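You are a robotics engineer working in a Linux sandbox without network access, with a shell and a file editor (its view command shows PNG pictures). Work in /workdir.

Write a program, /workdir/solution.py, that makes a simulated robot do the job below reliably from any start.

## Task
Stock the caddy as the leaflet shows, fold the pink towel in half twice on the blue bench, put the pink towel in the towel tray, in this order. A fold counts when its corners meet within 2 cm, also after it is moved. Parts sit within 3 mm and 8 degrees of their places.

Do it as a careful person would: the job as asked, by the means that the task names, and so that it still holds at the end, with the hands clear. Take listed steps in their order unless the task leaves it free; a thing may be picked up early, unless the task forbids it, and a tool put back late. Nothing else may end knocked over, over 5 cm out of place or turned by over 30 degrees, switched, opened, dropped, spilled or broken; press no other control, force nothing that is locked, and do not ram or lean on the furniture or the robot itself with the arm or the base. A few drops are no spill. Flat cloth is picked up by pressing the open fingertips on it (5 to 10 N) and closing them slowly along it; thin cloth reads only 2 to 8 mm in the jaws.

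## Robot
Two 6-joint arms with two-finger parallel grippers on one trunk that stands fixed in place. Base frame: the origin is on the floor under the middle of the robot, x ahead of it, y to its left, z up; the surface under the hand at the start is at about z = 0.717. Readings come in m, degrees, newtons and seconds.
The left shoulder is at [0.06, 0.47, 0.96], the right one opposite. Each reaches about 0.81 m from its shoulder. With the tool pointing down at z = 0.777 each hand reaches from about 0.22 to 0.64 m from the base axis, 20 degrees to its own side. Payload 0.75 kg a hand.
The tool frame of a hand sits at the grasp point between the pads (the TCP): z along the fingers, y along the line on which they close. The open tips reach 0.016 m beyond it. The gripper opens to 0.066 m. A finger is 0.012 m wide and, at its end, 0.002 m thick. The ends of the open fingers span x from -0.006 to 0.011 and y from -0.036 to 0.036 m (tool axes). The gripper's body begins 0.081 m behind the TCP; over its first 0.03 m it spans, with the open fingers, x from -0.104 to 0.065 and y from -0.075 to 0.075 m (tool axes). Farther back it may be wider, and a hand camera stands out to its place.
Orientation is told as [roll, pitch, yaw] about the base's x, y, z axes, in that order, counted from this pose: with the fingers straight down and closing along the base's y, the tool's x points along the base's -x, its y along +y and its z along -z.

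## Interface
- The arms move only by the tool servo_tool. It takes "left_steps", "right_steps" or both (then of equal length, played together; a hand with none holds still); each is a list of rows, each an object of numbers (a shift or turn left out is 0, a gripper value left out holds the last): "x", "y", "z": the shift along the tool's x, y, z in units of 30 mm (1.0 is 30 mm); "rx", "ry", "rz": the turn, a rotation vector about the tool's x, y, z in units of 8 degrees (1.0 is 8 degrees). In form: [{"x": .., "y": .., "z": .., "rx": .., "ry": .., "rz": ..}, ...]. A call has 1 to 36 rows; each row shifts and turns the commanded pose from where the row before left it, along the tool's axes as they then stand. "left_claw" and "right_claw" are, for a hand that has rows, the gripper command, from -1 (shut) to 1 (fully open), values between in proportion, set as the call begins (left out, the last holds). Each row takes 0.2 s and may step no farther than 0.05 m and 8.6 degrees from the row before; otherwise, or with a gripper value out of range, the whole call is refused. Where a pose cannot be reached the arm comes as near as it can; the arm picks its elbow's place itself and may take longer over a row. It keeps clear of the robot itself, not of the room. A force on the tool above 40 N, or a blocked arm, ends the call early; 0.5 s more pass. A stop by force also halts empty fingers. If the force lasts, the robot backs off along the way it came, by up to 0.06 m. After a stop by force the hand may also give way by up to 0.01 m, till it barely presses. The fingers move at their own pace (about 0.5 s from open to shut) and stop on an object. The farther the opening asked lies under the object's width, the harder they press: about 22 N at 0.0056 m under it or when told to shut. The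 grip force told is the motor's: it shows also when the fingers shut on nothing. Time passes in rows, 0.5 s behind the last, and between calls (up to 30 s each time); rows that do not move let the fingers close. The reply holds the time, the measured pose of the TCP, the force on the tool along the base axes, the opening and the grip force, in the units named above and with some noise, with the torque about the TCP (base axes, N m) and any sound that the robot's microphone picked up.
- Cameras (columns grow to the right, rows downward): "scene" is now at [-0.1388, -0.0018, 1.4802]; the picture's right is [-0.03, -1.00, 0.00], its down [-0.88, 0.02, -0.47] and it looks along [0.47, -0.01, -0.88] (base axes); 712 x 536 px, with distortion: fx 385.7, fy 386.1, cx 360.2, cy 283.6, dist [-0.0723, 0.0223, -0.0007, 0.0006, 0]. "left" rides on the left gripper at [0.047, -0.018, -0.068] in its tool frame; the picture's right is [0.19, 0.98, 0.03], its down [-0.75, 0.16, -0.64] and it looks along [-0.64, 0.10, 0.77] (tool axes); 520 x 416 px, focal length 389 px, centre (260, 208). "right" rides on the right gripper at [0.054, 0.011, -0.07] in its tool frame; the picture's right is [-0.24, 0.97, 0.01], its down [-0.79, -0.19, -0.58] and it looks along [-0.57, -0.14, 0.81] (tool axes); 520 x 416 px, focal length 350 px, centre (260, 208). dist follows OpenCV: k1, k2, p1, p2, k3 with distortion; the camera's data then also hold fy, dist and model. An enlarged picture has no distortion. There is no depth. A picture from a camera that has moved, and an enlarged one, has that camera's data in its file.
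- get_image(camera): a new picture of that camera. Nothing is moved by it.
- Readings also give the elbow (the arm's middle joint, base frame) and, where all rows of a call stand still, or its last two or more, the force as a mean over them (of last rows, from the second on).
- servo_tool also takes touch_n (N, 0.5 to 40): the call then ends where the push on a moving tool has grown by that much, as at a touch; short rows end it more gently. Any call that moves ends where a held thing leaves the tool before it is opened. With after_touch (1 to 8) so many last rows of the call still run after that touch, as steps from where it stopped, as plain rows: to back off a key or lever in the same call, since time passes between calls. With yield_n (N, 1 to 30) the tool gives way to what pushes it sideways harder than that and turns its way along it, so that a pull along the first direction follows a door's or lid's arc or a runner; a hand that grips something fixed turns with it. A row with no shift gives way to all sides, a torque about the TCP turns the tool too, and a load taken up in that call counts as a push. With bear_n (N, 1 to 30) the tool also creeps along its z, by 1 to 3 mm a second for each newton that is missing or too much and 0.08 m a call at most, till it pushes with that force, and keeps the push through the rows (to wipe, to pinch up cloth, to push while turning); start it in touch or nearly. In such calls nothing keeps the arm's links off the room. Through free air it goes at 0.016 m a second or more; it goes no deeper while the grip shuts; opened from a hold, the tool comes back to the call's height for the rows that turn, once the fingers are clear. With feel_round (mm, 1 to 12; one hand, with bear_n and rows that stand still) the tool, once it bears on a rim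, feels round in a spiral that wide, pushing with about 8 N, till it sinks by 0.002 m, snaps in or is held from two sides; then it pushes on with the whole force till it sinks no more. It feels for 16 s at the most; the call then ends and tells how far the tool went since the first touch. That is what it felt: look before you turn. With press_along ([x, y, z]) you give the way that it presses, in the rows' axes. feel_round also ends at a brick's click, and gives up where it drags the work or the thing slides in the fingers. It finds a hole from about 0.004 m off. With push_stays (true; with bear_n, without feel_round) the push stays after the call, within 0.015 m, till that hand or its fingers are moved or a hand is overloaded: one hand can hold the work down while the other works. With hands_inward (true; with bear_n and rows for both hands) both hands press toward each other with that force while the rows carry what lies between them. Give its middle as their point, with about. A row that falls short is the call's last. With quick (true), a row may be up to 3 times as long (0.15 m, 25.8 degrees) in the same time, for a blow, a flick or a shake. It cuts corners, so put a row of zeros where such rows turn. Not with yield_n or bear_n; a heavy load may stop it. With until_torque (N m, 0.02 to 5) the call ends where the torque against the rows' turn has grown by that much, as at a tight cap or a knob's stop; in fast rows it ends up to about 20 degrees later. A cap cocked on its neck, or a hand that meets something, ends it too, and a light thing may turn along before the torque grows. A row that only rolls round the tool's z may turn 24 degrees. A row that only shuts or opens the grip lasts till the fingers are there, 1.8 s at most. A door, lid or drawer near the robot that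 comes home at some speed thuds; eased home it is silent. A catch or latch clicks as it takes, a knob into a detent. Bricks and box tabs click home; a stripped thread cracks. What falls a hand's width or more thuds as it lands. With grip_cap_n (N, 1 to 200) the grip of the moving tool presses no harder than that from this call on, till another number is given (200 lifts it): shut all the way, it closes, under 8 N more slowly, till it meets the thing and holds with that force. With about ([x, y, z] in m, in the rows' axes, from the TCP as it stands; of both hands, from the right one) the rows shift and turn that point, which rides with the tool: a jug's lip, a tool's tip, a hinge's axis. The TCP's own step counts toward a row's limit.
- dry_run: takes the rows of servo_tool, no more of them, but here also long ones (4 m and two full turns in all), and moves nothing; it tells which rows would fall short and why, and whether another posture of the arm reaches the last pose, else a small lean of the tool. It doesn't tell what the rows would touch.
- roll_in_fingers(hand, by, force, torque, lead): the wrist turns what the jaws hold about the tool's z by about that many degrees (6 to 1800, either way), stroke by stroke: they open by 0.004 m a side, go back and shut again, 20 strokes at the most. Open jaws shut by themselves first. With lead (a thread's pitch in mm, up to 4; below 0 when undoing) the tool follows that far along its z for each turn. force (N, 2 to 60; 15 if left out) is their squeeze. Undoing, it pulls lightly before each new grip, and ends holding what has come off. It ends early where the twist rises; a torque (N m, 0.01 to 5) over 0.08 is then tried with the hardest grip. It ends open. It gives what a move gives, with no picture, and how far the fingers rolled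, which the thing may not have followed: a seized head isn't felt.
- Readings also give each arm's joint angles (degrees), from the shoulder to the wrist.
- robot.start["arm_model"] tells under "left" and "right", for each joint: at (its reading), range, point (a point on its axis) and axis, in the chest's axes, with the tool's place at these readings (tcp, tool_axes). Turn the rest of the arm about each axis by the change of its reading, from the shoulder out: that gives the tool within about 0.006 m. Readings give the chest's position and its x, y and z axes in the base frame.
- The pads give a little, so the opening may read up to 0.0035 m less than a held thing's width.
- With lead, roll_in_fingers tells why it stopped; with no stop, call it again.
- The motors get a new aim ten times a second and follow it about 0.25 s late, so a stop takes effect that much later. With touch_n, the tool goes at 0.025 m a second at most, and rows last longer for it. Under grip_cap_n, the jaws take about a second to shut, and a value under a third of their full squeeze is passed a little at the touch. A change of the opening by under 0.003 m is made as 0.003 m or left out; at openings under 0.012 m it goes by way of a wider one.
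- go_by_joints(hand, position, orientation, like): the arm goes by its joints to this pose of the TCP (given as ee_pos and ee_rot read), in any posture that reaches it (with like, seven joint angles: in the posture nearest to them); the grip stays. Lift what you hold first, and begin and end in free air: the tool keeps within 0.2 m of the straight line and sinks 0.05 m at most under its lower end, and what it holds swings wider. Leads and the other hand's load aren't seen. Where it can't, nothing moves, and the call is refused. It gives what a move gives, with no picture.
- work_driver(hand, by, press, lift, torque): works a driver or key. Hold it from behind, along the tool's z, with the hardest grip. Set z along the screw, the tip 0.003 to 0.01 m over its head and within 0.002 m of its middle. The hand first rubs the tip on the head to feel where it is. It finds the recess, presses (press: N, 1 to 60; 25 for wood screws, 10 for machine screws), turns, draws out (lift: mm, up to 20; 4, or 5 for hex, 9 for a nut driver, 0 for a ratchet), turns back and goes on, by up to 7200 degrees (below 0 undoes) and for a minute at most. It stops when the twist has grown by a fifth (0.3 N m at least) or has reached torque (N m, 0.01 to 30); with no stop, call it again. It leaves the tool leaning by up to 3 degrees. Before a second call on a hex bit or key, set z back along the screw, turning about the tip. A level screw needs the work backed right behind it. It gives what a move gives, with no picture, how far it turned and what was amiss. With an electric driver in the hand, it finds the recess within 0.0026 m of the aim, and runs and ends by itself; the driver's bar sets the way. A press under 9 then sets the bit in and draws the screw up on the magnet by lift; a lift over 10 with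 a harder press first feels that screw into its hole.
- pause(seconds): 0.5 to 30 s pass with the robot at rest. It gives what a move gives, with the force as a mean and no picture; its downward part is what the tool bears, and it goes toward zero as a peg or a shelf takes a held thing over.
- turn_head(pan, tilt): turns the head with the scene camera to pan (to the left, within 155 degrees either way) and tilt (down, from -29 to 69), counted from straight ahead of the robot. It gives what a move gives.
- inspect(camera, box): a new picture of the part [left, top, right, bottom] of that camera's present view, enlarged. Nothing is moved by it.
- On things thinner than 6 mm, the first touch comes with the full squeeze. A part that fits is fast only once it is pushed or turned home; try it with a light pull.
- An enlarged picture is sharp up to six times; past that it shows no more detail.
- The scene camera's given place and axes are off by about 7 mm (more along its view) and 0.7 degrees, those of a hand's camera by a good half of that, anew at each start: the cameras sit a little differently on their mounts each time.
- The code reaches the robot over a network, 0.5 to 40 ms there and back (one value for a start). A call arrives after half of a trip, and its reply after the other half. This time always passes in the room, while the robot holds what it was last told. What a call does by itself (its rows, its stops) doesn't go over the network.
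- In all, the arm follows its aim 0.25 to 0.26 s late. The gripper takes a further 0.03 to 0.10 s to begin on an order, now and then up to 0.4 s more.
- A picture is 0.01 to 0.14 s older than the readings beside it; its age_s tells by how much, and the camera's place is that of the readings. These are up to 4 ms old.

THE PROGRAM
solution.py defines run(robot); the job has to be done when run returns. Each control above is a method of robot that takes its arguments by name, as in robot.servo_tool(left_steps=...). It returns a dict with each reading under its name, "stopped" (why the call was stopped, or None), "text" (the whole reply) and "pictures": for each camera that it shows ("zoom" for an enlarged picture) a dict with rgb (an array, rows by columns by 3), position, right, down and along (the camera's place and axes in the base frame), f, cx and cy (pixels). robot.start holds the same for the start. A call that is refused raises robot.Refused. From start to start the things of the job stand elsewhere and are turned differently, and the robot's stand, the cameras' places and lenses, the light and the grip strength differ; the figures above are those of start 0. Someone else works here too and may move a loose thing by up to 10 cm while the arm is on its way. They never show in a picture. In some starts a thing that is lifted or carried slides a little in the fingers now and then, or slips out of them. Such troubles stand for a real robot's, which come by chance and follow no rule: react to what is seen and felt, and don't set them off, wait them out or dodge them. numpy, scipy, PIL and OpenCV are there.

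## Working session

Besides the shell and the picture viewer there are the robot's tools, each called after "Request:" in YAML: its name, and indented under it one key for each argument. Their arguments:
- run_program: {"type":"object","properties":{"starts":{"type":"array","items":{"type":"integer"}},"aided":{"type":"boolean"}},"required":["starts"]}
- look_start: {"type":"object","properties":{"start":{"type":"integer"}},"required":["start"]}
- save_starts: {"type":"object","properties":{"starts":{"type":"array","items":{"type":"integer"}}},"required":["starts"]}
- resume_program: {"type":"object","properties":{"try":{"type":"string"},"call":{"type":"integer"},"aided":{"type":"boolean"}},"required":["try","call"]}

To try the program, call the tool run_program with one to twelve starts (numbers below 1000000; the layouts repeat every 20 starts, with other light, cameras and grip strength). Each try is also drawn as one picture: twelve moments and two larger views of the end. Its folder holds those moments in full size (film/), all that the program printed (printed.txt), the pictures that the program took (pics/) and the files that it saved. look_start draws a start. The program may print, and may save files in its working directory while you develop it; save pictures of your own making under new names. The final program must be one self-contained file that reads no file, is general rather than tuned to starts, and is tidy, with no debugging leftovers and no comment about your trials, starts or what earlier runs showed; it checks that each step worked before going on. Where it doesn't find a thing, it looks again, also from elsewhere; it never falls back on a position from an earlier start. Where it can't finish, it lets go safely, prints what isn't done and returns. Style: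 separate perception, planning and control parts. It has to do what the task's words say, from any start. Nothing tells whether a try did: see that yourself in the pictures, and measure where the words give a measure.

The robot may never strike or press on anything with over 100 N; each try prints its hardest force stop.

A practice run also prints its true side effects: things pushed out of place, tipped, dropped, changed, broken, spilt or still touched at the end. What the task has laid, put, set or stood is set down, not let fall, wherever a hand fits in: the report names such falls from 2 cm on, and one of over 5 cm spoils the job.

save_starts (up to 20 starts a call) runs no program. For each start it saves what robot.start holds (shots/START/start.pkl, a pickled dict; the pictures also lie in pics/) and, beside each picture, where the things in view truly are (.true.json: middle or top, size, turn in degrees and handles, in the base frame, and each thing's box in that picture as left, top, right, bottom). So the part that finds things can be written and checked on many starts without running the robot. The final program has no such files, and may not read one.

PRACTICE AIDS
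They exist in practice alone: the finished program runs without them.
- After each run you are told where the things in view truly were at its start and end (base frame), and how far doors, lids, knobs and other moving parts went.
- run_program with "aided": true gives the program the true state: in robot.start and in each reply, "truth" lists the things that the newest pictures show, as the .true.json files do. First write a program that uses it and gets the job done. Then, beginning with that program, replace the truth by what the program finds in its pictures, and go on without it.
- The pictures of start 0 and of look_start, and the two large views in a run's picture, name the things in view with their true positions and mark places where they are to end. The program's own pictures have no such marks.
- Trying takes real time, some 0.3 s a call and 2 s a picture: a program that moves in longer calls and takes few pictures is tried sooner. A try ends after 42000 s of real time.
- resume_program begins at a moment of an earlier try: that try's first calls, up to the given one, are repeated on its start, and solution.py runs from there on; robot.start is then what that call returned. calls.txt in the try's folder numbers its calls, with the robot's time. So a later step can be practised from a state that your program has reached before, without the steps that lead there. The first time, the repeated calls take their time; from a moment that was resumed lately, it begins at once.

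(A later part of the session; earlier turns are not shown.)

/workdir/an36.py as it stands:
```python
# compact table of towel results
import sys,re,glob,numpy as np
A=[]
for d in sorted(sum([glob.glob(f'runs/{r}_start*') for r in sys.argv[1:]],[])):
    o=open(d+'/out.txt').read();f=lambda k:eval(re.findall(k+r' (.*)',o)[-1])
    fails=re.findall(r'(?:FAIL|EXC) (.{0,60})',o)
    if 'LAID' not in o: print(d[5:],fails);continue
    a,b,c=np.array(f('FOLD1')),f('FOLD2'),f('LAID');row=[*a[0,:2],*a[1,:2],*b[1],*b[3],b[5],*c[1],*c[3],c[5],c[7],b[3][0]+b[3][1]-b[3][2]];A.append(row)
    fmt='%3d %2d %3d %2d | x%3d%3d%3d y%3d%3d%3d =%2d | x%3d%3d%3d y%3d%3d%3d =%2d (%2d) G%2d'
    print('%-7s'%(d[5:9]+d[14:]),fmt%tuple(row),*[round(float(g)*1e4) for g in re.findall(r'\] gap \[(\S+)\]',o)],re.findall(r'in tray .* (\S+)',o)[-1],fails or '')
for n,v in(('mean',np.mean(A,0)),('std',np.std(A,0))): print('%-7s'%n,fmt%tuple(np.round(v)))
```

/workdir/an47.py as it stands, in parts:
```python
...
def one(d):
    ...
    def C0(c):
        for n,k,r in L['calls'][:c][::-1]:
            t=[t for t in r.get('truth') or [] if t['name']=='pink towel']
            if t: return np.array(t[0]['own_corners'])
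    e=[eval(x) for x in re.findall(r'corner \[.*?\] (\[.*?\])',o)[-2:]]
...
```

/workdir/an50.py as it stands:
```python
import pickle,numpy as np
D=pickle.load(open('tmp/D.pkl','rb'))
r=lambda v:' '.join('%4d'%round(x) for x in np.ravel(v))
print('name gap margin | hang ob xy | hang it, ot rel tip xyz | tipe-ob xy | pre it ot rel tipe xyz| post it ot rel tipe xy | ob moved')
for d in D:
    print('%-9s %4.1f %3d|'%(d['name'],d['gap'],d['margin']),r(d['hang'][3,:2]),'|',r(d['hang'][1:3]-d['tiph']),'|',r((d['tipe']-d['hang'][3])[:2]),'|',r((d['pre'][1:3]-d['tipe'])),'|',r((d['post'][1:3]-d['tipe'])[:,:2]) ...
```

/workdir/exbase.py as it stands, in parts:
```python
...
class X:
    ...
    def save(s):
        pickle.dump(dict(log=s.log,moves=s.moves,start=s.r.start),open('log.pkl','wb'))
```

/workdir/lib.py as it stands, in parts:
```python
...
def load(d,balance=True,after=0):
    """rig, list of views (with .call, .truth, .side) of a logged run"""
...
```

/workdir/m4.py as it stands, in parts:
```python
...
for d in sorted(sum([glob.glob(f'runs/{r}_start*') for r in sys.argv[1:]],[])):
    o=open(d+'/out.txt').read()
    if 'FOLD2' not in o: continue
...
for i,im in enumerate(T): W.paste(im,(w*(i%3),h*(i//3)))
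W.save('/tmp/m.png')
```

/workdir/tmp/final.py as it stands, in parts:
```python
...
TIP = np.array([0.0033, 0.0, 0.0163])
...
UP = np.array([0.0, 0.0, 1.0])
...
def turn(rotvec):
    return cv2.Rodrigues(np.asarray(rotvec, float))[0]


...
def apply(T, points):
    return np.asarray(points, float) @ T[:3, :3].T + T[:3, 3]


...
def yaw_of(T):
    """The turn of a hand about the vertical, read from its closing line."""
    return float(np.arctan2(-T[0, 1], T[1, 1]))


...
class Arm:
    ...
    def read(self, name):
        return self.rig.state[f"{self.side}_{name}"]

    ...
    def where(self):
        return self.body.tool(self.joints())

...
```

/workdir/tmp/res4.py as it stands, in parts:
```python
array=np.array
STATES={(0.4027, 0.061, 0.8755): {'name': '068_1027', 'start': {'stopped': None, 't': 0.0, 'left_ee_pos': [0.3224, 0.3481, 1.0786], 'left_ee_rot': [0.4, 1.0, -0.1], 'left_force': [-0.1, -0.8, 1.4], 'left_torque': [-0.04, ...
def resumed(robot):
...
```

Request:
run_program:
  starts: [1027,1030,1005,1012,41,46,86,87,60,64,71,77]
  aided: true

```text
start 1027: the program ran to its end; ended at 262 s after 152 calls; force stops 0; side effects: none; picture: runs/074_start1027/film.png
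truly, at the start (base frame, m): mouthwash beaker middle [0.442, 0.254, 0.77], turned -86.0 degrees; polish tub middle [0.337, 0.395, 0.754], turned -143.0 degrees; brushing timer middle [0.446, 0.329, 0.768], turned 151.0 degrees; microbrush tube middle [0.442, 0.458, 0.765], turned 55.0 degrees; mixing pot middle [0.274, 0.42, 0.751], turned 132.0 degrees; mixing pot middle [0.291, 0.243, 0.751], turned 178.0 degrees; varnish bottle middle [0.342, 0.342, 0.763], turned -178.0 degrees; varnish bottle middle [0.372, 0.249, 0.763], turned -86.0 degrees; floss dispenser middle [0.409, 0.392, 0.756], turned -143.0 degrees; pink towel middle [0.484, 0.011, 0.727], its own corners [[0.319, 0.158, 0.727], [0.337, -0.144, 0.728], [0.64, -0.132, 0.727], [0.622, 0.17, 0.727]], 100% lying open; blue bench top [0.608, 0.014, 0.724], turned -86.0 degrees; towel tray top [0.557, -0.295, 0.728], turned -66.0 degrees; hygiene set-up board middle [0.442, 0.339, 0.728], turned -86.0 degrees; hygiene caddy middle [0.552, 0.346, 0.745], turned -86.0 degrees; towel tray middle [0.557, -0.295, 0.734], turned -66.0 degrees
truly, at the end (base frame, m): mouthwash beaker middle [0.442, 0.254, 0.77], turned -86.0 degrees; polish tub middle [0.337, 0.395, 0.754], turned -143.0 degrees; brushing timer middle [0.446, 0.329, 0.768], turned 151.0 degrees; microbrush tube middle [0.442, 0.458, 0.765], turned 55.0 degrees; mixing pot middle [0.274, 0.42, 0.751], turned 132.0 degrees; mixing pot middle [0.291, 0.243, 0.751], turned 178.0 degrees; varnish bottle middle [0.342, 0.342, 0.763], turned -178.0 degrees; varnish bottle middle [0.372, 0.249, 0.763], turned -86.0 degrees; floss dispenser middle [0.409, 0.392, 0.756], turned -143.0 degrees; pink towel middle [0.557, -0.297, 0.741], its own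 corners [[0.598, -0.209, 0.737], [0.601, -0.203, 0.742], [0.605, -0.216, 0.748], [0.596, -0.21, 0.731]], 27% lying open; blue bench top [0.608, 0.014, 0.724], turned -86.0 degrees; towel tray top [0.557, -0.295, 0.728], turned -66.0 degrees; towel tray middle [0.557, -0.295, 0.734], turned -66.0 degrees; hygiene set-up board middle [0.442, 0.339, 0.728], turned -86.0 degrees; hygiene caddy middle [0.552, 0.346, 0.745], turned -86.0 degrees

start 1030: the program ran to its end; ended at 251 s after 145 calls; force stops 0; side effects: none; picture: runs/074_start1030/film.png
truly, at the start (base frame, m): mouthwash beaker middle [0.431, 0.282, 0.764], turned -89.0 degrees; polish tub middle [0.447, 0.37, 0.75], turned 130.0 degrees; brushing timer middle [0.362, 0.453, 0.763], turned 148.0 degrees; microbrush tube middle [0.357, 0.41, 0.76], turned -146.0 degrees; mixing pot middle [0.256, 0.431, 0.747], turned 135.0 degrees; mixing pot middle [0.288, 0.29, 0.747], turned 65.0 degrees; varnish bottle middle [0.321, 0.364, 0.758], turned 122.0 degrees; varnish bottle middle [0.281, 0.329, 0.758], turned -166.0 degrees; floss dispenser middle [0.391, 0.444, 0.751], turned -107.0 degrees; pink towel middle [0.462, 0.03, 0.724], its own corners [[0.304, 0.185, 0.724], [0.308, -0.117, 0.726], [0.612, -0.119, 0.724], [0.608, 0.183, 0.724]], 100% lying open; blue bench top [0.587, 0.028, 0.721], turned -89.0 degrees; towel tray top [0.587, -0.275, 0.725], turned -85.0 degrees; hygiene set-up board middle [0.435, 0.36, 0.725], turned -89.0 degrees; hygiene caddy middle [0.548, 0.362, 0.741], turned -89.0 degrees
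truly, at the end (base frame, m): mouthwash beaker middle [0.431, 0.282, 0.764], turned -89.0 degrees; polish tub middle [0.447, 0.37, 0.75], turned 130.0 degrees; brushing timer middle [0.362, 0.453, 0.763], turned 148.0 degrees; microbrush tube middle [0.357, 0.41, 0.76], turned -146.0 degrees; mixing pot middle [0.256, 0.431, 0.747], turned 135.0 degrees; mixing pot middle [0.288, 0.29, 0.747], turned 65.0 degrees; varnish bottle middle [0.321, 0.364, 0.758], turned 122.0 degrees; varnish bottle middle [0.281, 0.329, 0.758], turned -166.0 degrees; floss dispenser middle [0.391, 0.444, 0.751], turned -107.0 degrees; pink towel middle [0.599, -0.258, 0.738], its own corners [[0.675, -0.201, 0.734], [0.674, -0.194, 0.739], [0.674, -0.21, 0.746], [0.675, -0.198, 0.728]], 24% lying open; blue bench top [0.587, 0.028, 0.721], turned -89.0 degrees; towel tray top [0.587, -0.275, 0.725], turned -85.0 degrees; towel tray middle [0.587, -0.275, 0.731], turned -85.0 degrees; hygiene set-up board middle [0.435, 0.36, 0.725], turned -89.0 degrees; hygiene caddy middle [0.548, 0.362, 0.741], turned -89.0 degrees

start 1005: the program ran to its end; ended at 253 s after 146 calls; force stops 0; side effects: none; picture: runs/074_start1005/film.png
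truly, at the start (base frame, m): mouthwash beaker middle [0.453, 0.24, 0.76], turned -85.0 degrees; polish tub middle [0.418, 0.412, 0.745], turned -119.0 degrees; brushing timer middle [0.437, 0.32, 0.759], turned 80.0 degrees; microbrush tube middle [0.391, 0.357, 0.756], turned -25.0 degrees; mixing pot middle [0.288, 0.381, 0.742], turned -98.0 degrees; mixing pot middle [0.297, 0.254, 0.742], turned -36.0 degrees; varnish bottle middle [0.339, 0.348, 0.754], turned -135.0 degrees; varnish bottle middle [0.38, 0.234, 0.754], turned -85.0 degrees; floss dispenser middle [0.309, 0.32, 0.747], turned 110.0 degrees; pink towel middle [0.499, -0.012, 0.717], its own corners [[0.331, 0.134, 0.717], [0.353, -0.168, 0.718], [0.656, -0.152, 0.717], [0.635, 0.15, 0.717]], 100% lying open; blue bench top [0.623, -0.007, 0.714], turned -85.0 degrees; towel tray top [0.6, -0.324, 0.718], turned -119.0 degrees; hygiene set-up board middle [0.452, 0.316, 0.719], turned -85.0 degrees; hygiene caddy middle [0.566, 0.325, 0.735], turned -85.0 degrees
truly, at the end (base frame, m): mouthwash beaker middle [0.453, 0.24, 0.76], turned -85.0 degrees; brushing timer middle [0.437, 0.32, 0.759], turned 80.0 degrees; microbrush tube middle [0.391, 0.357, 0.756], turned -25.0 degrees; mixing pot middle [0.288, 0.381, 0.742], turned -98.0 degrees; mixing pot middle [0.297, 0.254, 0.742], turned -36.0 degrees; varnish bottle middle [0.339, 0.348, 0.754], turned -135.0 degrees; varnish bottle middle [0.38, 0.234, 0.754], turned -85.0 degrees; floss dispenser middle [0.309, 0.32, 0.747], turned 110.0 degrees; pink towel middle [0.601, -0.322, 0.731], its own corners [[0.6, -0.227, 0.725], [0.588, -0.224, 0.731], [0.598, -0.233, 0.738], [0.578, -0.234, 0.721]], 25% lying open; blue bench top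 [0.623, -0.007, 0.714], turned -85.0 degrees; towel tray top [0.6, -0.324, 0.718], turned -119.0 degrees; towel tray middle [0.6, -0.324, 0.724], turned -119.0 degrees; hygiene set-up board middle [0.452, 0.316, 0.719], turned -85.0 degrees; hygiene caddy middle [0.566, 0.325, 0.735], turned -85.0 degrees

start 1012: the program ran to its end; ended at 258 s after 145 calls; force stops 0; side effects: none; picture: runs/074_start1012/film.png
truly, at the start (base frame, m): mouthwash beaker middle [0.45, 0.199, 0.756], turned -89.0 degrees; polish tub middle [0.441, 0.383, 0.74], turned 134.0 degrees; brushing timer middle [0.407, 0.274, 0.755], turned 62.0 degrees; microbrush tube middle [0.35, 0.375, 0.752], turned -81.0 degrees; mixing pot middle [0.297, 0.303, 0.737], turned 12.0 degrees; mixing pot middle [0.335, 0.212, 0.737], turned -79.0 degrees; varnish bottle middle [0.349, 0.298, 0.75], turned -125.0 degrees; varnish bottle middle [0.383, 0.198, 0.75], turned -89.0 degrees; floss dispenser middle [0.459, 0.295, 0.742], turned -85.0 degrees; pink towel middle [0.482, -0.05, 0.713], its own corners [[0.323, 0.104, 0.713], [0.329, -0.198, 0.714], [0.632, -0.199, 0.713], [0.627, 0.104, 0.713]], 100% lying open; blue bench top [0.607, -0.052, 0.71], turned -89.0 degrees; towel tray top [0.501, -0.331, 0.714], turned -90.0 degrees; hygiene set-up board middle [0.453, 0.279, 0.714], turned -89.0 degrees; hygiene caddy middle [0.559, 0.282, 0.731], turned -89.0 degrees
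truly, at the end (base frame, m): mouthwash beaker middle [0.45, 0.199, 0.756], turned -89.0 degrees; polish tub middle [0.441, 0.383, 0.74], turned 134.0 degrees; brushing timer middle [0.407, 0.274, 0.755], turned 62.0 degrees; microbrush tube middle [0.35, 0.375, 0.752], turned -81.0 degrees; mixing pot middle [0.297, 0.303, 0.737], turned 12.0 degrees; mixing pot middle [0.335, 0.212, 0.737], turned -79.0 degrees; varnish bottle middle [0.349, 0.298, 0.75], turned -125.0 degrees; varnish bottle middle [0.383, 0.198, 0.75], turned -89.0 degrees; floss dispenser middle [0.459, 0.295, 0.742], turned -85.0 degrees; pink towel middle [0.507, -0.327, 0.726], its own corners [[0.586, -0.268, 0.723], [0.586, -0.264, 0.729], [0.587, -0.274, 0.734], [0.582, -0.272, 0.717]], 27% lying open; blue bench top [0.607, -0.052, 0.71], turned -89.0 degrees; towel tray top [0.501, -0.331, 0.714], turned -90.0 degrees; towel tray middle [0.501, -0.331, 0.721], turned -90.0 degrees; hygiene set-up board middle [0.453, 0.279, 0.714], turned -89.0 degrees

start 41: the program ran to its end; ended at 258 s after 150 calls; force stops 0; side effects: none; picture: runs/074_start41/film.png
truly, at the start (base frame, m): mouthwash beaker middle [0.411, 0.231, 0.757], turned -82.0 degrees; polish tub middle [0.383, 0.372, 0.742], turned -34.0 degrees; brushing timer middle [0.416, 0.326, 0.756], turned 135.0 degrees; microbrush tube middle [0.313, 0.392, 0.753], turned -116.0 degrees; mixing pot middle [0.254, 0.403, 0.739], turned 116.0 degrees; mixing pot middle [0.288, 0.23, 0.739], turned -44.0 degrees; varnish bottle middle [0.352, 0.331, 0.751], turned -75.0 degrees; varnish bottle middle [0.301, 0.285, 0.751], turned -130.0 degrees; floss dispenser middle [0.236, 0.308, 0.744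], turned 64.0 degrees; pink towel middle [0.471, -0.013, 0.716], its own corners [[0.296, 0.123, 0.717], [0.335, -0.177, 0.718], [0.637, -0.144, 0.717], [0.598, 0.157, 0.717]], 100% lying open; blue bench top [0.595, -0.001, 0.714], turned -82.0 degrees; towel tray top [0.499, -0.364, 0.718], turned -90.0 degrees; hygiene set-up board middle [0.405, 0.311, 0.717], turned -82.0 degrees; hygiene caddy middle [0.522, 0.328, 0.733], turned -82.0 degrees; towel tray middle [0.499, -0.364, 0.724], turned -90.0 degrees; caddy leaflet middle [0.744, 0.081, 0.844], turned -83.0 degrees
truly, at the end (base frame, m): mouthwash beaker middle [0.411, 0.231, 0.757], turned -82.0 degrees; polish tub middle [0.383, 0.372, 0.742], turned -34.0 degrees; brushing timer middle [0.416, 0.326, 0.756], turned 135.0 degrees; microbrush tube middle [0.313, 0.392, 0.753], turned -116.0 degrees; mixing pot middle [0.254, 0.403, 0.739], turned 116.0 degrees; mixing pot middle [0.288, 0.23, 0.739], turned -44.0 degrees; varnish bottle middle [0.352, 0.331, 0.751], turned -75.0 degrees; varnish bottle middle [0.301, 0.285, 0.751], turned -130.0 degrees; floss dispenser middle [0.236, 0.308, 0.744], turned 64.0 degrees; pink towel middle [0.508, -0.362, 0.731], its own corners [[0.588, -0.303, 0.726], [0.591, -0.303, 0.732], [0.584, -0.314, 0.738], [0.585, -0.306, 0.721]], 27% lying open; blue bench top [0.595, -0.001, 0.714], turned -82.0 degrees; towel tray top [0.499, -0.364, 0.718], turned -90.0 degrees; towel tray middle [0.499, -0.364, 0.724], turned -90.0 degrees; hygiene set-up board middle [0.405, 0.311, 0.717], turned -82.0 degrees; hygiene caddy middle [0.522, 0.328, 0.733], turned -82.0 degrees

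start 46: the program ran to its end; ended at 259 s after 149 calls; force stops 0; side effects: none; picture: runs/074_start46/film.png
truly, at the start (base frame, m): mouthwash beaker middle [0.455, 0.164, 0.762], turned -81.0 degrees; polish tub middle [0.43, 0.322, 0.747], turned 38.0 degrees; brushing timer middle [0.468, 0.26, 0.761], turned -66.0 degrees; microbrush tube middle [0.325, 0.316, 0.758], turned -142.0 degrees; mixing pot middle [0.271, 0.274, 0.744], turned 16.0 degrees; mixing pot middle [0.348, 0.254, 0.744], turned 83.0 degrees; varnish bottle middle [0.29, 0.2, 0.756], turned 160.0 degrees; varnish bottle middle [0.385, 0.153, 0.756], turned -81.0 degrees; floss dispenser middle [0.287, 0.234, 0.749], turned 3.0 degrees; pink towel middle [0.517, -0.073, 0.721], its own corners [[0.34, 0.06, 0.721], [0.383, -0.239, 0.722], [0.684, -0.202, 0.721], [0.642, 0.097, 0.721]], 100% lying open; blue bench top [0.641, -0.06, 0.718], turned -81.0 degrees; towel tray top [0.501, -0.406, 0.722], turned -85.0 degrees; hygiene set-up board middle [0.447, 0.25, 0.722], turned -81.0 degrees; hygiene caddy middle [0.558, 0.267, 0.738], turned -81.0 degrees
truly, at the end (base frame, m): mouthwash beaker middle [0.455, 0.164, 0.762], turned -81.0 degrees; polish tub middle [0.43, 0.322, 0.747], turned 38.0 degrees; brushing timer middle [0.468, 0.26, 0.761], turned -66.0 degrees; microbrush tube middle [0.325, 0.316, 0.758], turned -142.0 degrees; mixing pot middle [0.271, 0.274, 0.744], turned 16.0 degrees; mixing pot middle [0.348, 0.254, 0.744], turned 83.0 degrees; varnish bottle middle [0.29, 0.2, 0.756], turned 160.0 degrees; varnish bottle middle [0.385, 0.153, 0.756], turned -81.0 degrees; floss dispenser middle [0.287, 0.234, 0.749], turned 3.0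 degrees; pink towel middle [0.507, -0.402, 0.735], its own corners [[0.579, -0.332, 0.731], [0.579, -0.332, 0.736], [0.58, -0.34, 0.742], [0.577, -0.337, 0.725]], 27% lying open; blue bench top [0.641, -0.06, 0.718], turned -81.0 degrees; towel tray top [0.501, -0.406, 0.722], turned -85.0 degrees; towel tray middle [0.501, -0.406, 0.728], turned -85.0 degrees; hygiene set-up board middle [0.447, 0.25, 0.722], turned -81.0 degrees

start 86: the program ran to its end; ended at 256 s after 150 calls; force stops 0; side effects: none; picture: runs/074_start86/film.png
truly, at the start (base frame, m): mouthwash beaker middle [0.455, 0.164, 0.762], turned -81.0 degrees; polish tub middle [0.43, 0.322, 0.747], turned 38.0 degrees; brushing timer middle [0.468, 0.26, 0.761], turned -66.0 degrees; microbrush tube middle [0.325, 0.316, 0.758], turned -142.0 degrees; mixing pot middle [0.271, 0.274, 0.744], turned 16.0 degrees; mixing pot middle [0.348, 0.254, 0.744], turned 83.0 degrees; varnish bottle middle [0.29, 0.2, 0.756], turned 160.0 degrees; varnish bottle middle [0.385, 0.153, 0.756], turned -81.0 degrees; floss dispenser middle [0.287, 0.234, 0.749], turned 3.0 degrees; pink towel middle [0.517, -0.073, 0.721], its own corners [[0.34, 0.06, 0.721], [0.383, -0.239, 0.722], [0.684, -0.202, 0.721], [0.642, 0.097, 0.721]], 100% lying open; blue bench top [0.641, -0.06, 0.718], turned -81.0 degrees; towel tray top [0.5, -0.406, 0.722], turned -85.0 degrees; hygiene set-up board middle [0.448, 0.25, 0.722], turned -81.0 degrees; hygiene caddy middle [0.558, 0.267, 0.738], turned -81.0 degrees
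truly, at the end (base frame, m): mouthwash beaker middle [0.455, 0.164, 0.762], turned -81.0 degrees; polish tub middle [0.43, 0.322, 0.747], turned 38.0 degrees; brushing timer middle [0.468, 0.26, 0.761], turned -66.0 degrees; microbrush tube middle [0.325, 0.316, 0.758], turned -142.0 degrees; mixing pot middle [0.271, 0.274, 0.744], turned 16.0 degrees; mixing pot middle [0.348, 0.254, 0.744], turned 83.0 degrees; varnish bottle middle [0.29, 0.2, 0.756], turned 160.0 degrees; varnish bottle middle [0.385, 0.153, 0.756], turned -81.0 degrees; floss dispenser middle [0.287, 0.234, 0.749], turned 3.0 degrees; pink towel middle [0.503, -0.406, 0.735], its own corners [[0.571, -0.33, 0.731], [0.569, -0.329, 0.736], [0.574, -0.342, 0.742], [0.569, -0.338, 0.725]], 27% lying open; blue bench top [0.641, -0.06, 0.718], turned -81.0 degrees; towel tray top [0.5, -0.406, 0.722], turned -85.0 degrees; towel tray middle [0.5, -0.406, 0.728], turned -85.0 degrees; hygiene set-up board middle [0.448, 0.25, 0.722], turned -81.0 degrees

start 87: the program ran to its end; ended at 271 s after 153 calls; force stops 0; side effects: none; picture: runs/074_start87/film.png
truly, at the start (base frame, m): mouthwash beaker middle [0.442, 0.254, 0.77], turned -86.0 degrees; polish tub middle [0.337, 0.395, 0.754], turned -143.0 degrees; brushing timer middle [0.446, 0.329, 0.768], turned 151.0 degrees; microbrush tube middle [0.442, 0.459, 0.765], turned 55.0 degrees; mixing pot middle [0.274, 0.42, 0.751], turned 132.0 degrees; mixing pot middle [0.291, 0.243, 0.751], turned 178.0 degrees; varnish bottle middle [0.342, 0.342, 0.763], turned -178.0 degrees; varnish bottle middle [0.372, 0.249, 0.763], turned -86.0 degrees; floss dispenser middle [0.409, 0.392, 0.756], turned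 -143.0 degrees; pink towel middle [0.484, 0.011, 0.727], its own corners [[0.319, 0.158, 0.727], [0.337, -0.143, 0.728], [0.64, -0.131, 0.727], [0.622, 0.171, 0.727]], 100% lying open; blue bench top [0.608, 0.014, 0.724], turned -86.0 degrees; towel tray top [0.557, -0.295, 0.728], turned -66.0 degrees; hygiene set-up board middle [0.441, 0.339, 0.728], turned -86.0 degrees; hygiene caddy middle [0.552, 0.346, 0.745], turned -86.0 degrees; towel tray middle [0.557, -0.295, 0.734], turned -66.0 degrees
truly, at the end (base frame, m): mouthwash beaker middle [0.442, 0.254, 0.77], turned -86.0 degrees; polish tub middle [0.337, 0.395, 0.754], turned -143.0 degrees; brushing timer middle [0.446, 0.329, 0.768], turned 151.0 degrees; microbrush tube middle [0.442, 0.459, 0.765], turned 55.0 degrees; mixing pot middle [0.274, 0.42, 0.751], turned 132.0 degrees; mixing pot middle [0.291, 0.243, 0.751], turned 178.0 degrees; varnish bottle middle [0.342, 0.342, 0.763], turned -178.0 degrees; varnish bottle middle [0.372, 0.249, 0.763], turned -86.0 degrees; floss dispenser middle [0.409, 0.392, 0.756], turned -143.0 degrees; pink towel middle [0.552, -0.295, 0.741], its own corners [[0.588, -0.203, 0.736], [0.589, -0.205, 0.742], [0.586, -0.206, 0.749], [0.594, -0.208, 0.731]], 26% lying open; blue bench top [0.608, 0.014, 0.724], turned -86.0 degrees; towel tray top [0.557, -0.295, 0.728], turned -66.0 degrees; towel tray middle [0.557, -0.295, 0.734], turned -66.0 degrees; hygiene set-up board middle [0.441, 0.339, 0.728], turned -86.0 degrees; hygiene caddy middle [0.552, 0.346, 0.745], turned -86.0 degrees

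start 60: the program ran to its end; ended at 261 s after 151 calls; force stops 0; side effects: none; picture: runs/074_start60/film.png
truly, at the start (base frame, m): mouthwash beaker middle [0.434, 0.26, 0.76], turned -88.0 degrees; polish tub middle [0.4, 0.427, 0.746], turned 99.0 degrees; brushing timer middle [0.434, 0.386, 0.76], turned 143.0 degrees; microbrush tube middle [0.345, 0.469, 0.757], turned -87.0 degrees; mixing pot middle [0.302, 0.408, 0.743], turned -8.0 degrees; mixing pot middle [0.276, 0.317, 0.743], turned 96.0 degrees; varnish bottle middle [0.354, 0.378, 0.755], turned -130.0 degrees; varnish bottle middle [0.366, 0.258, 0.755], turned -88.0 degrees; floss dispenser middle [0.32, 0.334, 0.748], turned 26.0 degrees; pink towel middle [0.467, 0.018, 0.72], its own corners [[0.307, 0.171, 0.72], [0.315, -0.131, 0.721], [0.619, -0.129, 0.72], [0.611, 0.174, 0.72]], 100% lying open; blue bench top [0.592, 0.018, 0.717], turned -88.0 degrees; towel tray top [0.433, -0.288, 0.721], turned -81.0 degrees; hygiene set-up board middle [0.435, 0.347, 0.721], turned -88.0 degrees; hygiene caddy middle [0.541, 0.351, 0.737], turned -88.0 degrees; towel tray middle [0.433, -0.288, 0.728], turned -81.0 degrees
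truly, at the end (base frame, m): mouthwash beaker middle [0.434, 0.26, 0.76], turned -88.0 degrees; polish tub middle [0.4, 0.427, 0.746], turned 99.0 degrees; brushing timer middle [0.434, 0.386, 0.76], turned 143.0 degrees; microbrush tube middle [0.345, 0.469, 0.757], turned -87.0 degrees; mixing pot middle [0.302, 0.408, 0.743], turned -8.0 degrees; mixing pot middle [0.276, 0.317, 0.743], turned 96.0 degrees; varnish bottle middle [0.354, 0.378, 0.755], turned -130.0 degrees; varnish bottle middle [0.366, 0.258, 0.755], turned -88.0 degrees; floss dispenser middle [0.32, 0.334, 0.748], turned 26.0 degrees; pink towel middle [0.443, -0.284, 0.734], its own corners [[0.515, -0.218, 0.729], [0.518, -0.214, 0.735], [0.52, -0.22, 0.741], [0.511, -0.228, 0.724]], 26% lying open; blue bench top [0.592, 0.018, 0.717], turned -88.0 degrees; towel tray top [0.433, -0.288, 0.721], turned -81.0 degrees; towel tray middle [0.433, -0.288, 0.728], turned -81.0 degrees; hygiene set-up board middle [0.435, 0.347, 0.721], turned -88.0 degrees; hygiene caddy middle [0.541, 0.351, 0.737], turned -88.0 degrees

start 64: the program ran to its end; ended at 264 s after 150 calls; force stops 0; side effects: none; picture: runs/074_start64/film.png
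truly, at the start (base frame, m): mouthwash beaker middle [0.44, 0.184, 0.765], turned -96.0 degrees; polish tub middle [0.46, 0.372, 0.75], turned 46.0 degrees; brushing timer middle [0.395, 0.36, 0.764], turned 150.0 degrees; microbrush tube middle [0.34, 0.351, 0.761], turned 172.0 degrees; mixing pot middle [0.355, 0.394, 0.747], turned -106.0 degrees; mixing pot middle [0.326, 0.201, 0.747], turned -118.0 degrees; varnish bottle middle [0.388, 0.286, 0.759], turned -133.0 degrees; varnish bottle middle [0.374, 0.191, 0.759], turned -96.0 degrees; floss dispenser middle [0.452, 0.304, 0.752], turned 127.0 degrees; pink towel middle [0.442, -0.06, 0.724], its own corners [[0.303, 0.113, 0.724], [0.272, -0.188, 0.725], [0.573, -0.225, 0.724], [0.605, 0.075, 0.724]], 100% lying open; blue bench top [0.566, -0.077, 0.721], turned -96.0 degrees; towel tray top [0.444, -0.396, 0.725], turned -92.0 degrees; hygiene set-up board middle [0.454, 0.271, 0.725], turned -96.0 degrees; hygiene caddy middle [0.559, 0.261, 0.741], turned -96.0 degrees
truly, at the end (base frame, m): mouthwash beaker middle [0.44, 0.184, 0.765], turned -96.0 degrees; polish tub middle [0.46, 0.372, 0.75], turned 46.0 degrees; brushing timer middle [0.395, 0.36, 0.764], turned 150.0 degrees; microbrush tube middle [0.34, 0.351, 0.761], turned 172.0 degrees; mixing pot middle [0.355, 0.394, 0.747], turned -106.0 degrees; mixing pot middle [0.326, 0.201, 0.747], turned -118.0 degrees; varnish bottle middle [0.388, 0.286, 0.759], turned -133.0 degrees; varnish bottle middle [0.374, 0.191, 0.759], turned -96.0 degrees; floss dispenser middle [0.452, 0.304, 0.752], turned 127.0 degrees; pink towel middle [0.439, -0.391, 0.738], its own corners [[0.511, -0.328, 0.734], [0.51, -0.329, 0.74], [0.504, -0.335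, 0.746], [0.512, -0.328, 0.728]], 26% lying open; blue bench top [0.566, -0.077, 0.721], turned -96.0 degrees; towel tray top [0.444, -0.396, 0.725], turned -92.0 degrees; towel tray middle [0.444, -0.396, 0.731], turned -92.0 degrees; hygiene set-up board middle [0.454, 0.271, 0.725], turned -96.0 degrees

start 71: the program ran to its end; ended at 267 s after 148 calls; force stops 0; side effects: none; picture: runs/074_start71/film.png
truly, at the start (base frame, m): mouthwash beaker middle [0.489, 0.267, 0.756], turned -99.0 degrees; polish tub middle [0.53, 0.44, 0.741], turned 136.0 degrees; brushing timer middle [0.468, 0.371, 0.755], turned -67.0 degrees; microbrush tube middle [0.477, 0.468, 0.752], turned 24.0 degrees; mixing pot middle [0.383, 0.471, 0.738], turned -112.0 degrees; mixing pot middle [0.363, 0.281, 0.738], turned -83.0 degrees; varnish bottle middle [0.423, 0.375, 0.75], turned -24.0 degrees; varnish bottle middle [0.424, 0.277, 0.75], turned -99.0 degrees; floss dispenser middle [0.375, 0.384, 0.743], turned -85.0 degrees; pink towel middle [0.477, 0.018, 0.714], its own corners [[0.348, 0.198, 0.714], [0.3, -0.1, 0.716], [0.599, -0.154, 0.714], [0.647, 0.145, 0.714]], 100% lying open; blue bench top [0.599, -0.005, 0.712], turned -99.0 degrees; towel tray top [0.449, -0.337, 0.716], turned -100.0 degrees; hygiene set-up board middle [0.506, 0.348, 0.716], turned -99.0 degrees; hygiene caddy middle [0.61, 0.332, 0.732], turned -99.0 degrees
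truly, at the end (base frame, m): mouthwash beaker middle [0.489, 0.267, 0.756], turned -99.0 degrees; polish tub middle [0.53, 0.44, 0.741], turned 136.0 degrees; brushing timer middle [0.468, 0.371, 0.755], turned -67.0 degrees; microbrush tube middle [0.477, 0.468, 0.752], turned 24.0 degrees; mixing pot middle [0.383, 0.471, 0.738], turned -112.0 degrees; varnish bottle middle [0.423, 0.375, 0.75], turned -24.0 degrees; varnish bottle middle [0.424, 0.277, 0.75], turned -99.0 degrees; floss dispenser middle [0.375, 0.384, 0.743], turned -85.0 degrees; pink towel middle [0.447, -0.328, 0.729], its own corners [[0.518, -0.262, 0.724], [0.526, -0.26, 0.729], [0.531, -0.274, 0.738], [0.517, -0.265, 0.718]], 27% lying open; blue bench top [0.599, -0.005, 0.712], turned -99.0 degrees; towel tray top [0.449, -0.337, 0.716], turned -100.0 degrees; towel tray middle [0.449, -0.337, 0.722], turned -100.0 degrees; hygiene set-up board middle [0.506, 0.348, 0.716], turned -99.0 degrees

start 77: the program ran to its end; ended at 254 s after 146 calls; force stops 0; side effects: none; picture: runs/074_start77/film.png
truly, at the start (base frame, m): mouthwash beaker middle [0.453, 0.275, 0.764], turned -91.0 degrees; polish tub middle [0.444, 0.45, 0.749], turned -71.0 degrees; brushing timer middle [0.454, 0.393, 0.763], turned -136.0 degrees; microbrush tube middle [0.331, 0.305, 0.76], turned 155.0 degrees; mixing pot middle [0.299, 0.429, 0.746], turned 151.0 degrees; mixing pot middle [0.314, 0.346, 0.746], turned -38.0 degrees; varnish bottle middle [0.382, 0.392, 0.758], turned 13.0 degrees; varnish bottle middle [0.435, 0.355, 0.758], turned 16.0 degrees; floss dispenser middle [0.318, 0.395, 0.751], turned 21.0 degrees; pink towel middle [0.474, 0.028, 0.723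], its own corners [[0.322, 0.189, 0.723], [0.315, -0.113, 0.725], [0.618, -0.126, 0.723], [0.625, 0.176, 0.723]], 100% lying open; blue bench top [0.599, 0.021, 0.72], turned -91.0 degrees; towel tray top [0.511, -0.298, 0.724], turned -105.0 degrees; hygiene set-up board middle [0.459, 0.359, 0.724], turned -91.0 degrees; hygiene caddy middle [0.564, 0.357, 0.74], turned -91.0 degrees
truly, at the end (base frame, m): mouthwash beaker middle [0.453, 0.275, 0.764], turned -91.0 degrees; polish tub middle [0.444, 0.45, 0.749], turned -71.0 degrees; brushing timer middle [0.454, 0.393, 0.763], turned -136.0 degrees; microbrush tube middle [0.331, 0.305, 0.76], turned 155.0 degrees; mixing pot middle [0.299, 0.429, 0.746], turned 151.0 degrees; mixing pot middle [0.314, 0.346, 0.746], turned -38.0 degrees; varnish bottle middle [0.382, 0.392, 0.758], turned 13.0 degrees; varnish bottle middle [0.435, 0.355, 0.758], turned 16.0 degrees; floss dispenser middle [0.318, 0.395, 0.751], turned 21.0 degrees; pink towel middle [0.507, -0.296, 0.737], its own corners [[0.589, -0.244, 0.733], [0.594, -0.241, 0.738], [0.596, -0.257, 0.746], [0.586, -0.248, 0.727]], 27% lying open; blue bench top [0.599, 0.021, 0.72], turned -91.0 degrees; towel tray top [0.511, -0.298, 0.724], turned -105.0 degrees; towel tray middle [0.511, -0.298, 0.73], turned -105.0 degrees; hygiene set-up board middle [0.459, 0.359, 0.724], turned -91.0 degrees; hygiene caddy middle [0.564, 0.357, 0.74], turned -91.0 degrees; caddy leaflet middle [0.786, -0.072, 0.854], turned -96.0 degrees
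```

```bash
cd /workdir; python3 an36.py 074; python3 an47.py 074; python3 an50.py
```

```text
074_1005   5  4   7 21 | x  4 -2 -7 y  4 16  6 =16 | x 17 14 11 y-16 -4-17 =23 (26) G14 63 89 -40 
074_1012   2 11   2 14 | x  2 -1 -3 y  9 10 -3 =13 | x  4  4  5 y  4  8 -2 =10 (18) G22 68 90 -22 
074_1027  -1  7   3 10 | x  1  4 -1 y  5  9 -5 =15 | x  2  7  6 y  0  4 -9 =14 (20) G19 73 92 -26 
074_1030  -3  7   8 18 | x -2 -4 -8 y  7 11  2 =11 | x  0 -1 -1 y -3  4-12 =16 (22) G16 63 70 -8 
074_41   -1 10   6 13 | x  0  1 -8 y  8  9 -2 =14 | x  3  6 -1 y  3  3 -8 =13 (19) G19 127 90 -17 
074_46    0 10   2 18 | x  1 -1  0 y 10 11  1 =11 | x  2  2  3 y  5  5 -3 = 8 (18) G20 72 95 -26 
074_60   -2 18   7 16 | x  0 -2 -1 y 17 23 15 =23 | x  5  9 10 y  9 13  7 =16 (21) G25 61 97 -7 
074_64   -5  6   9 18 | x -3 -6-17 y  6  4 -3 =17 | x -1 -2 -8 y  0 -1 -7 =11 (21) G13 76 100 -26 
074_71   -1  8   0 14 | x  1  8  7 y  8 11  1 =13 | x  0  8 15 y  3  7 -6 =18 (26) G18 65 89 -28 
074_77   -1 10   2 15 | x  1  4  5 y 10 15  4 =16 | x  2  6 12 y  5  9 -6 =16 (23) G21 68 92 -23 
074_86   -1 13   0 18 | x  0 -3 -2 y 10 11  0 =12 | x  3  1  5 y  8  9 -4 =14 (18) G21 62 88 -31 
074_87   -6 12   1 19 | x -6 -7-11 y 12  7  8 =14 | x -3 -3 -7 y  7  5  5 = 8 (20) G11 65 84 -29 
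mean     -1 10   4 16 | x  0 -1 -4 y  9 11  2 =15 | x  3  4  4 y  2  5 -5 =14 (21) G18
std       3  4   3  3 | x  2  4  6 y  3  5  5 = 3 | x  5  5  7 y  6  4  6 = 4 ( 3) G 4
12
name gap margin | hang ob xy | hang it, ot rel tip xyz | tipe-ob xy | pre it ot rel tipe xyz| post it ot rel tipe xy | ob moved
074_1005   6.3  72|   86  129 |   63    3   36   48  -25    7 |  -71  -34 |   54   15   43   47  -31   -1 |   69   50   64   40 |    0    0
074_1012   6.8  71|   79  135 |   66    8   32   54  -38   13 |  -70  -38 |   63   16   35   56  -35    3 |   69   48   67   35 |    0    0
074_1027   7.3  73|   84  137 |   70   -2   37   51  -40   17 |  -70  -41 |   66   14   43   52  -38   14 |   74   51   69   37 |    0    1
074_1030   6.3  74|   86  131 |   69  -18   25   40  -46    4 |  -74  -40 |   64   16   36   50  -40    0 |   70   51   66   42 |    0    0
074_41    12.7  74|   87  138 |   59   -1   39   47  -24   27 |  -67  -35 |   55   -1   44   45  -36   20 |   69   46   60   34 |    1    2
074_46     7.2  74|   76  133 |   67  -12   28   58  -34   15 |  -70  -39 |   66   24   30   60  -34    6 |   69   52   70   42 |    0    2
074_60     6.1  74|   89  125 |   56   16   40   44  -32    9 |  -72  -25 |   58   12   44   48  -32    3 |   69   50   70   42 |    0    2
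074_64     7.6  74|   80  140 |   68    8   25   45  -11   21 |  -75  -42 |   56   12   39   46  -17   23 |   70   46   59   39 |    1    0
074_71     6.5  68|   79  133 |   71    7   31   50  -45    9 |  -70  -39 |   62   13   44   49  -40   14 |   78   49   77   40 |    0    0
074_77     7.0  71|   80  137 |   66    8   34   53  -37   16 |  -67  -36 |   60   12   44   50  -41   11 |   71   51   72   40 |    0    0
074_86     6.2  73|   80  138 |   70   -6   31   53  -39   16 |  -74  -42 |   64   25   37   54  -40   13 |   71   53   72   42 |    0    0
074_87     6.6  69|   81  130 |   67    4   28   38  -42    4 |  -77  -36 |   61   22   32   54  -31   -1 |   70   44   66   45 |    0    1
```

```bash
cd /workdir && python3 - <<'EOF'
import sys,re,glob,lib;from lib import *
lib.note=lambda *a:0
from PIL import Image
for d in('runs/074_start1005','runs/068_start1005','runs/074_start1030'):
    o=open(d+'/out.txt').read();n0=int(re.findall(r'\[(\d+) \S+\] edge',o)[-1]);n1=int(re.findall(r'\[(\d+) \S+\] LAID',o)[-1])
    rig,V,caddy,L=load(d,after=999);K=L['keep'];print(d,re.findall(r'\] ((?:press|closed|!!).{0,50})',o[o.rindex('] edge'):]))
    for n in range(n0+3,n1+1):
        r=L['calls'][n-1][2];t=[t for t in r.get('truth') or [] if t['name']=='pink towel']
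        if not t: continue
        rig.state=r;T=rig.right.where();R=turn(UP*yaw_of(T));c=np.array(t[0]['own_corners'])+K['off']
        print(n,round(np.degrees(yaw_of(T))),'tip z',round((apply(T,TIP)[2]-K['bench'])*1e3),'gap',round(r['right_finger_gap']*1e3,1),'ob-tip',np.round((c[3]-apply(T,TIP))@R*1e3),np.round(((c[:3]-c[3])@R*1e3)[:,:2].T.ravel()))
f=sorted(glob.glob('runs/074_start1005/pics/*.png'))[-2:]+sorted(glob.glob('runs/074_start1030/pics/*.png'))[-2:-1]
W=Image.new('RGB',(1560,416))
for i,x in enumerate(f): W.paste(Image.open(x),(520*i,0))
W.save('/tmp/m.png')
EOF
```

```text
runs/074_start1005 ['press [(6.9, [-2, -3, -3])]', 'press [(7.5, [-2, -3, -3])]', 'closed [(15.0, [3, 17, 0])]']
128 0 tip z 16 gap 66.0 ob-tip [ 60. 117. -15.] [ 4. -2. -7.  4. 16.  6.]
129 0 tip z 6 gap 66.0 ob-tip [ 62. 117.  -5.] [ 4. -2. -6.  4. 15.  6.]
130 1 tip z 6 gap 66.0 ob-tip [ 62. 117.  -5.] [ 4. -2. -6.  4. 15.  6.]
131 1 tip z 5 gap 49.7 ob-tip [ 63. 106.  -4.] [ 4. -2. -6.  4. 16.  6.]
132 0 tip z 6 gap 33.2 ob-tip [62. 99. -5.] [ 4. -2. -7.  4. 15.  6.]
133 0 tip z 7 gap 18.6 ob-tip [59. 95. -6.] [ 4. -2. -5.  4. 15.  5.]
134 0 tip z 9 gap 12.2 ob-tip [59. 92. -8.] [ 4. -3. -6.  5. 16.  3.]
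135 0 tip z 23 gap 8.9 ob-tip [ 62.  86. -22.] [ 5. -2. -6.  4. 16.  3.]
136 -4 tip z 53 gap 8.8 ob-tip [ 70.  67. -52.] [ 4. -0. -5.  3. 16.  5.]
137 -4 tip z 58 gap 8.8 ob-tip [ 65.  66. -57.] [ 4. -0. -5.  4. 17.  6.]
138 61 tip z 53 gap 8.6 ob-tip [ 69.  58. -48.] [ 12.  13.   7. -18.  -7. -19.]
139 61 tip z 44 gap 8.6 ob-tip [ 59.  79. -39.] [ 14.  13.  10. -17.  -5. -18.]
140 61 tip z 32 gap 8.6 ob-tip [ 56.  89. -27.] [ 15.  13.  10. -17.  -4. -17.]
141 61 tip z 32 gap 49.6 ob-tip [ 58.  96. -27.] [ 16.  14.  10. -16.  -4. -17.]
142 61 tip z 129 gap 65.6 ob-tip [  61.  101. -124.] [ 17.  14.  11. -16.  -4. -17.]
runs/068_start1005 ['press [(7.5, [-2, -3, -3])]', 'closed [(12.2, [3, 15, -2])]']
128 0 tip z 16 gap 66.0 ob-tip [ 58. 127. -15.] [ 5. -4.  1. -2. -6. -7.]
129 0 tip z 6 gap 66.0 ob-tip [ 60. 128.  -6.] [ 4. -5. -0. -3. -7. -8.]
130 0 tip z 6 gap 49.8 ob-tip [ 61. 118.  -5.] [ 4. -5. -0. -3. -7. -8.]
131 0 tip z 6 gap 34.0 ob-tip [ 59. 108.  -6.] [ 4. -4.  1. -2. -6. -7.]
132 0 tip z 7 gap 17.2 ob-tip [ 57. 103.  -6.] [ 4. -4.  1. -2. -6. -8.]
133 0 tip z 7 gap 10.4 ob-tip [ 57. 100.  -7.] [ 4. -5.  1. -2. -6. -7.]
134 0 tip z 23 gap 9.7 ob-tip [ 58.  96. -23.] [ 4. -4.  2. -3. -7. -8.]
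135 -5 tip z 53 gap 8.8 ob-tip [ 53.  88. -52.] [ 4. -4.  1. -3. -7. -8.]
136 -5 tip z 58 gap 8.8 ob-tip [ 43.  90. -57.] [ 4. -4.  2. -2. -8. -8.]
137 60 tip z 53 gap 8.7 ob-tip [ 63.  69. -49.] [  5.  -5.   3.  -6. -14. -15.]
138 60 tip z 44 gap 8.7 ob-tip [ 53.  88. -39.] [  7.  -1.   5.  -5. -14. -13.]
139 60 tip z 30 gap 8.7 ob-tip [ 51.  96. -26.] [  7.  -1.   6.  -6. -14. -14.]
140 61 tip z 32 gap 49.6 ob-tip [ 54. 100. -28.] [  6.  -2.   4.  -6. -15. -14.]
141 61 tip z 130 gap 65.6 ob-tip [  56.  106. -126.] [  7.  -1.   5.  -6. -14. -13.]
runs/074_start1030 ['press [(7.9, [-1, -3, -2])]', 'closed [(11.3, [5, 16, -1])]']
128 0 tip z 16 gap 65.9 ob-tip [ 69. 122. -16.] [-2. -3. -8.  6. 10.  1.]
129 0 tip z 7 gap 65.9 ob-tip [ 70. 122.  -7.] [-2. -3. -8.  7. 10.  1.]
130 0 tip z 6 gap 50.0 ob-tip [ 69. 113.  -7.] [-2. -4. -8.  7. 10.  1.]
131 0 tip z 7 gap 32.9 ob-tip [ 67. 105.  -7.] [-1. -3. -7.  6. 10.  0.]
132 0 tip z 8 gap 17.8 ob-tip [ 66. 103.  -8.] [-2. -5. -8.  6. 10. -0.]
133 0 tip z 8 gap 8.5 ob-tip [ 65. 104.  -8.] [-2. -4. -7.  6. 10. -4.]
134 0 tip z 23 gap 7.0 ob-tip [ 73.  97. -23.] [-2. -5. -8.  7. 11. -4.]
135 -4 tip z 54 gap 6.7 ob-tip [ 78.  85. -54.] [-2. -4. -9.  8. 12. -4.]
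136 -2 tip z 55 gap 6.7 ob-tip [ 82.  81. -55.] [-1. -3. -9.  7. 11. -3.]
137 4 tip z 53 gap 6.7 ob-tip [ 61. 103. -53.] [ 0. -3. -4.  3.  6. -8.]
138 2 tip z 44 gap 6.3 ob-tip [ 77.  99. -40.] [  1.  -1.  -4.  -2.   3. -15.]
139 1 tip z 33 gap 6.3 ob-tip [ 76. 105. -30.] [  1.   0.  -3.  -2.   3. -16.]
140 1 tip z 33 gap 50.3 ob-tip [ 77. 110. -30.] [  1.  -1.  -2.  -2.   4. -13.]
141 -2 tip z 130 gap 65.9 ob-tip [  75.  121. -126.] [  0.  -1.  -1.  -3.   4. -12.]
```

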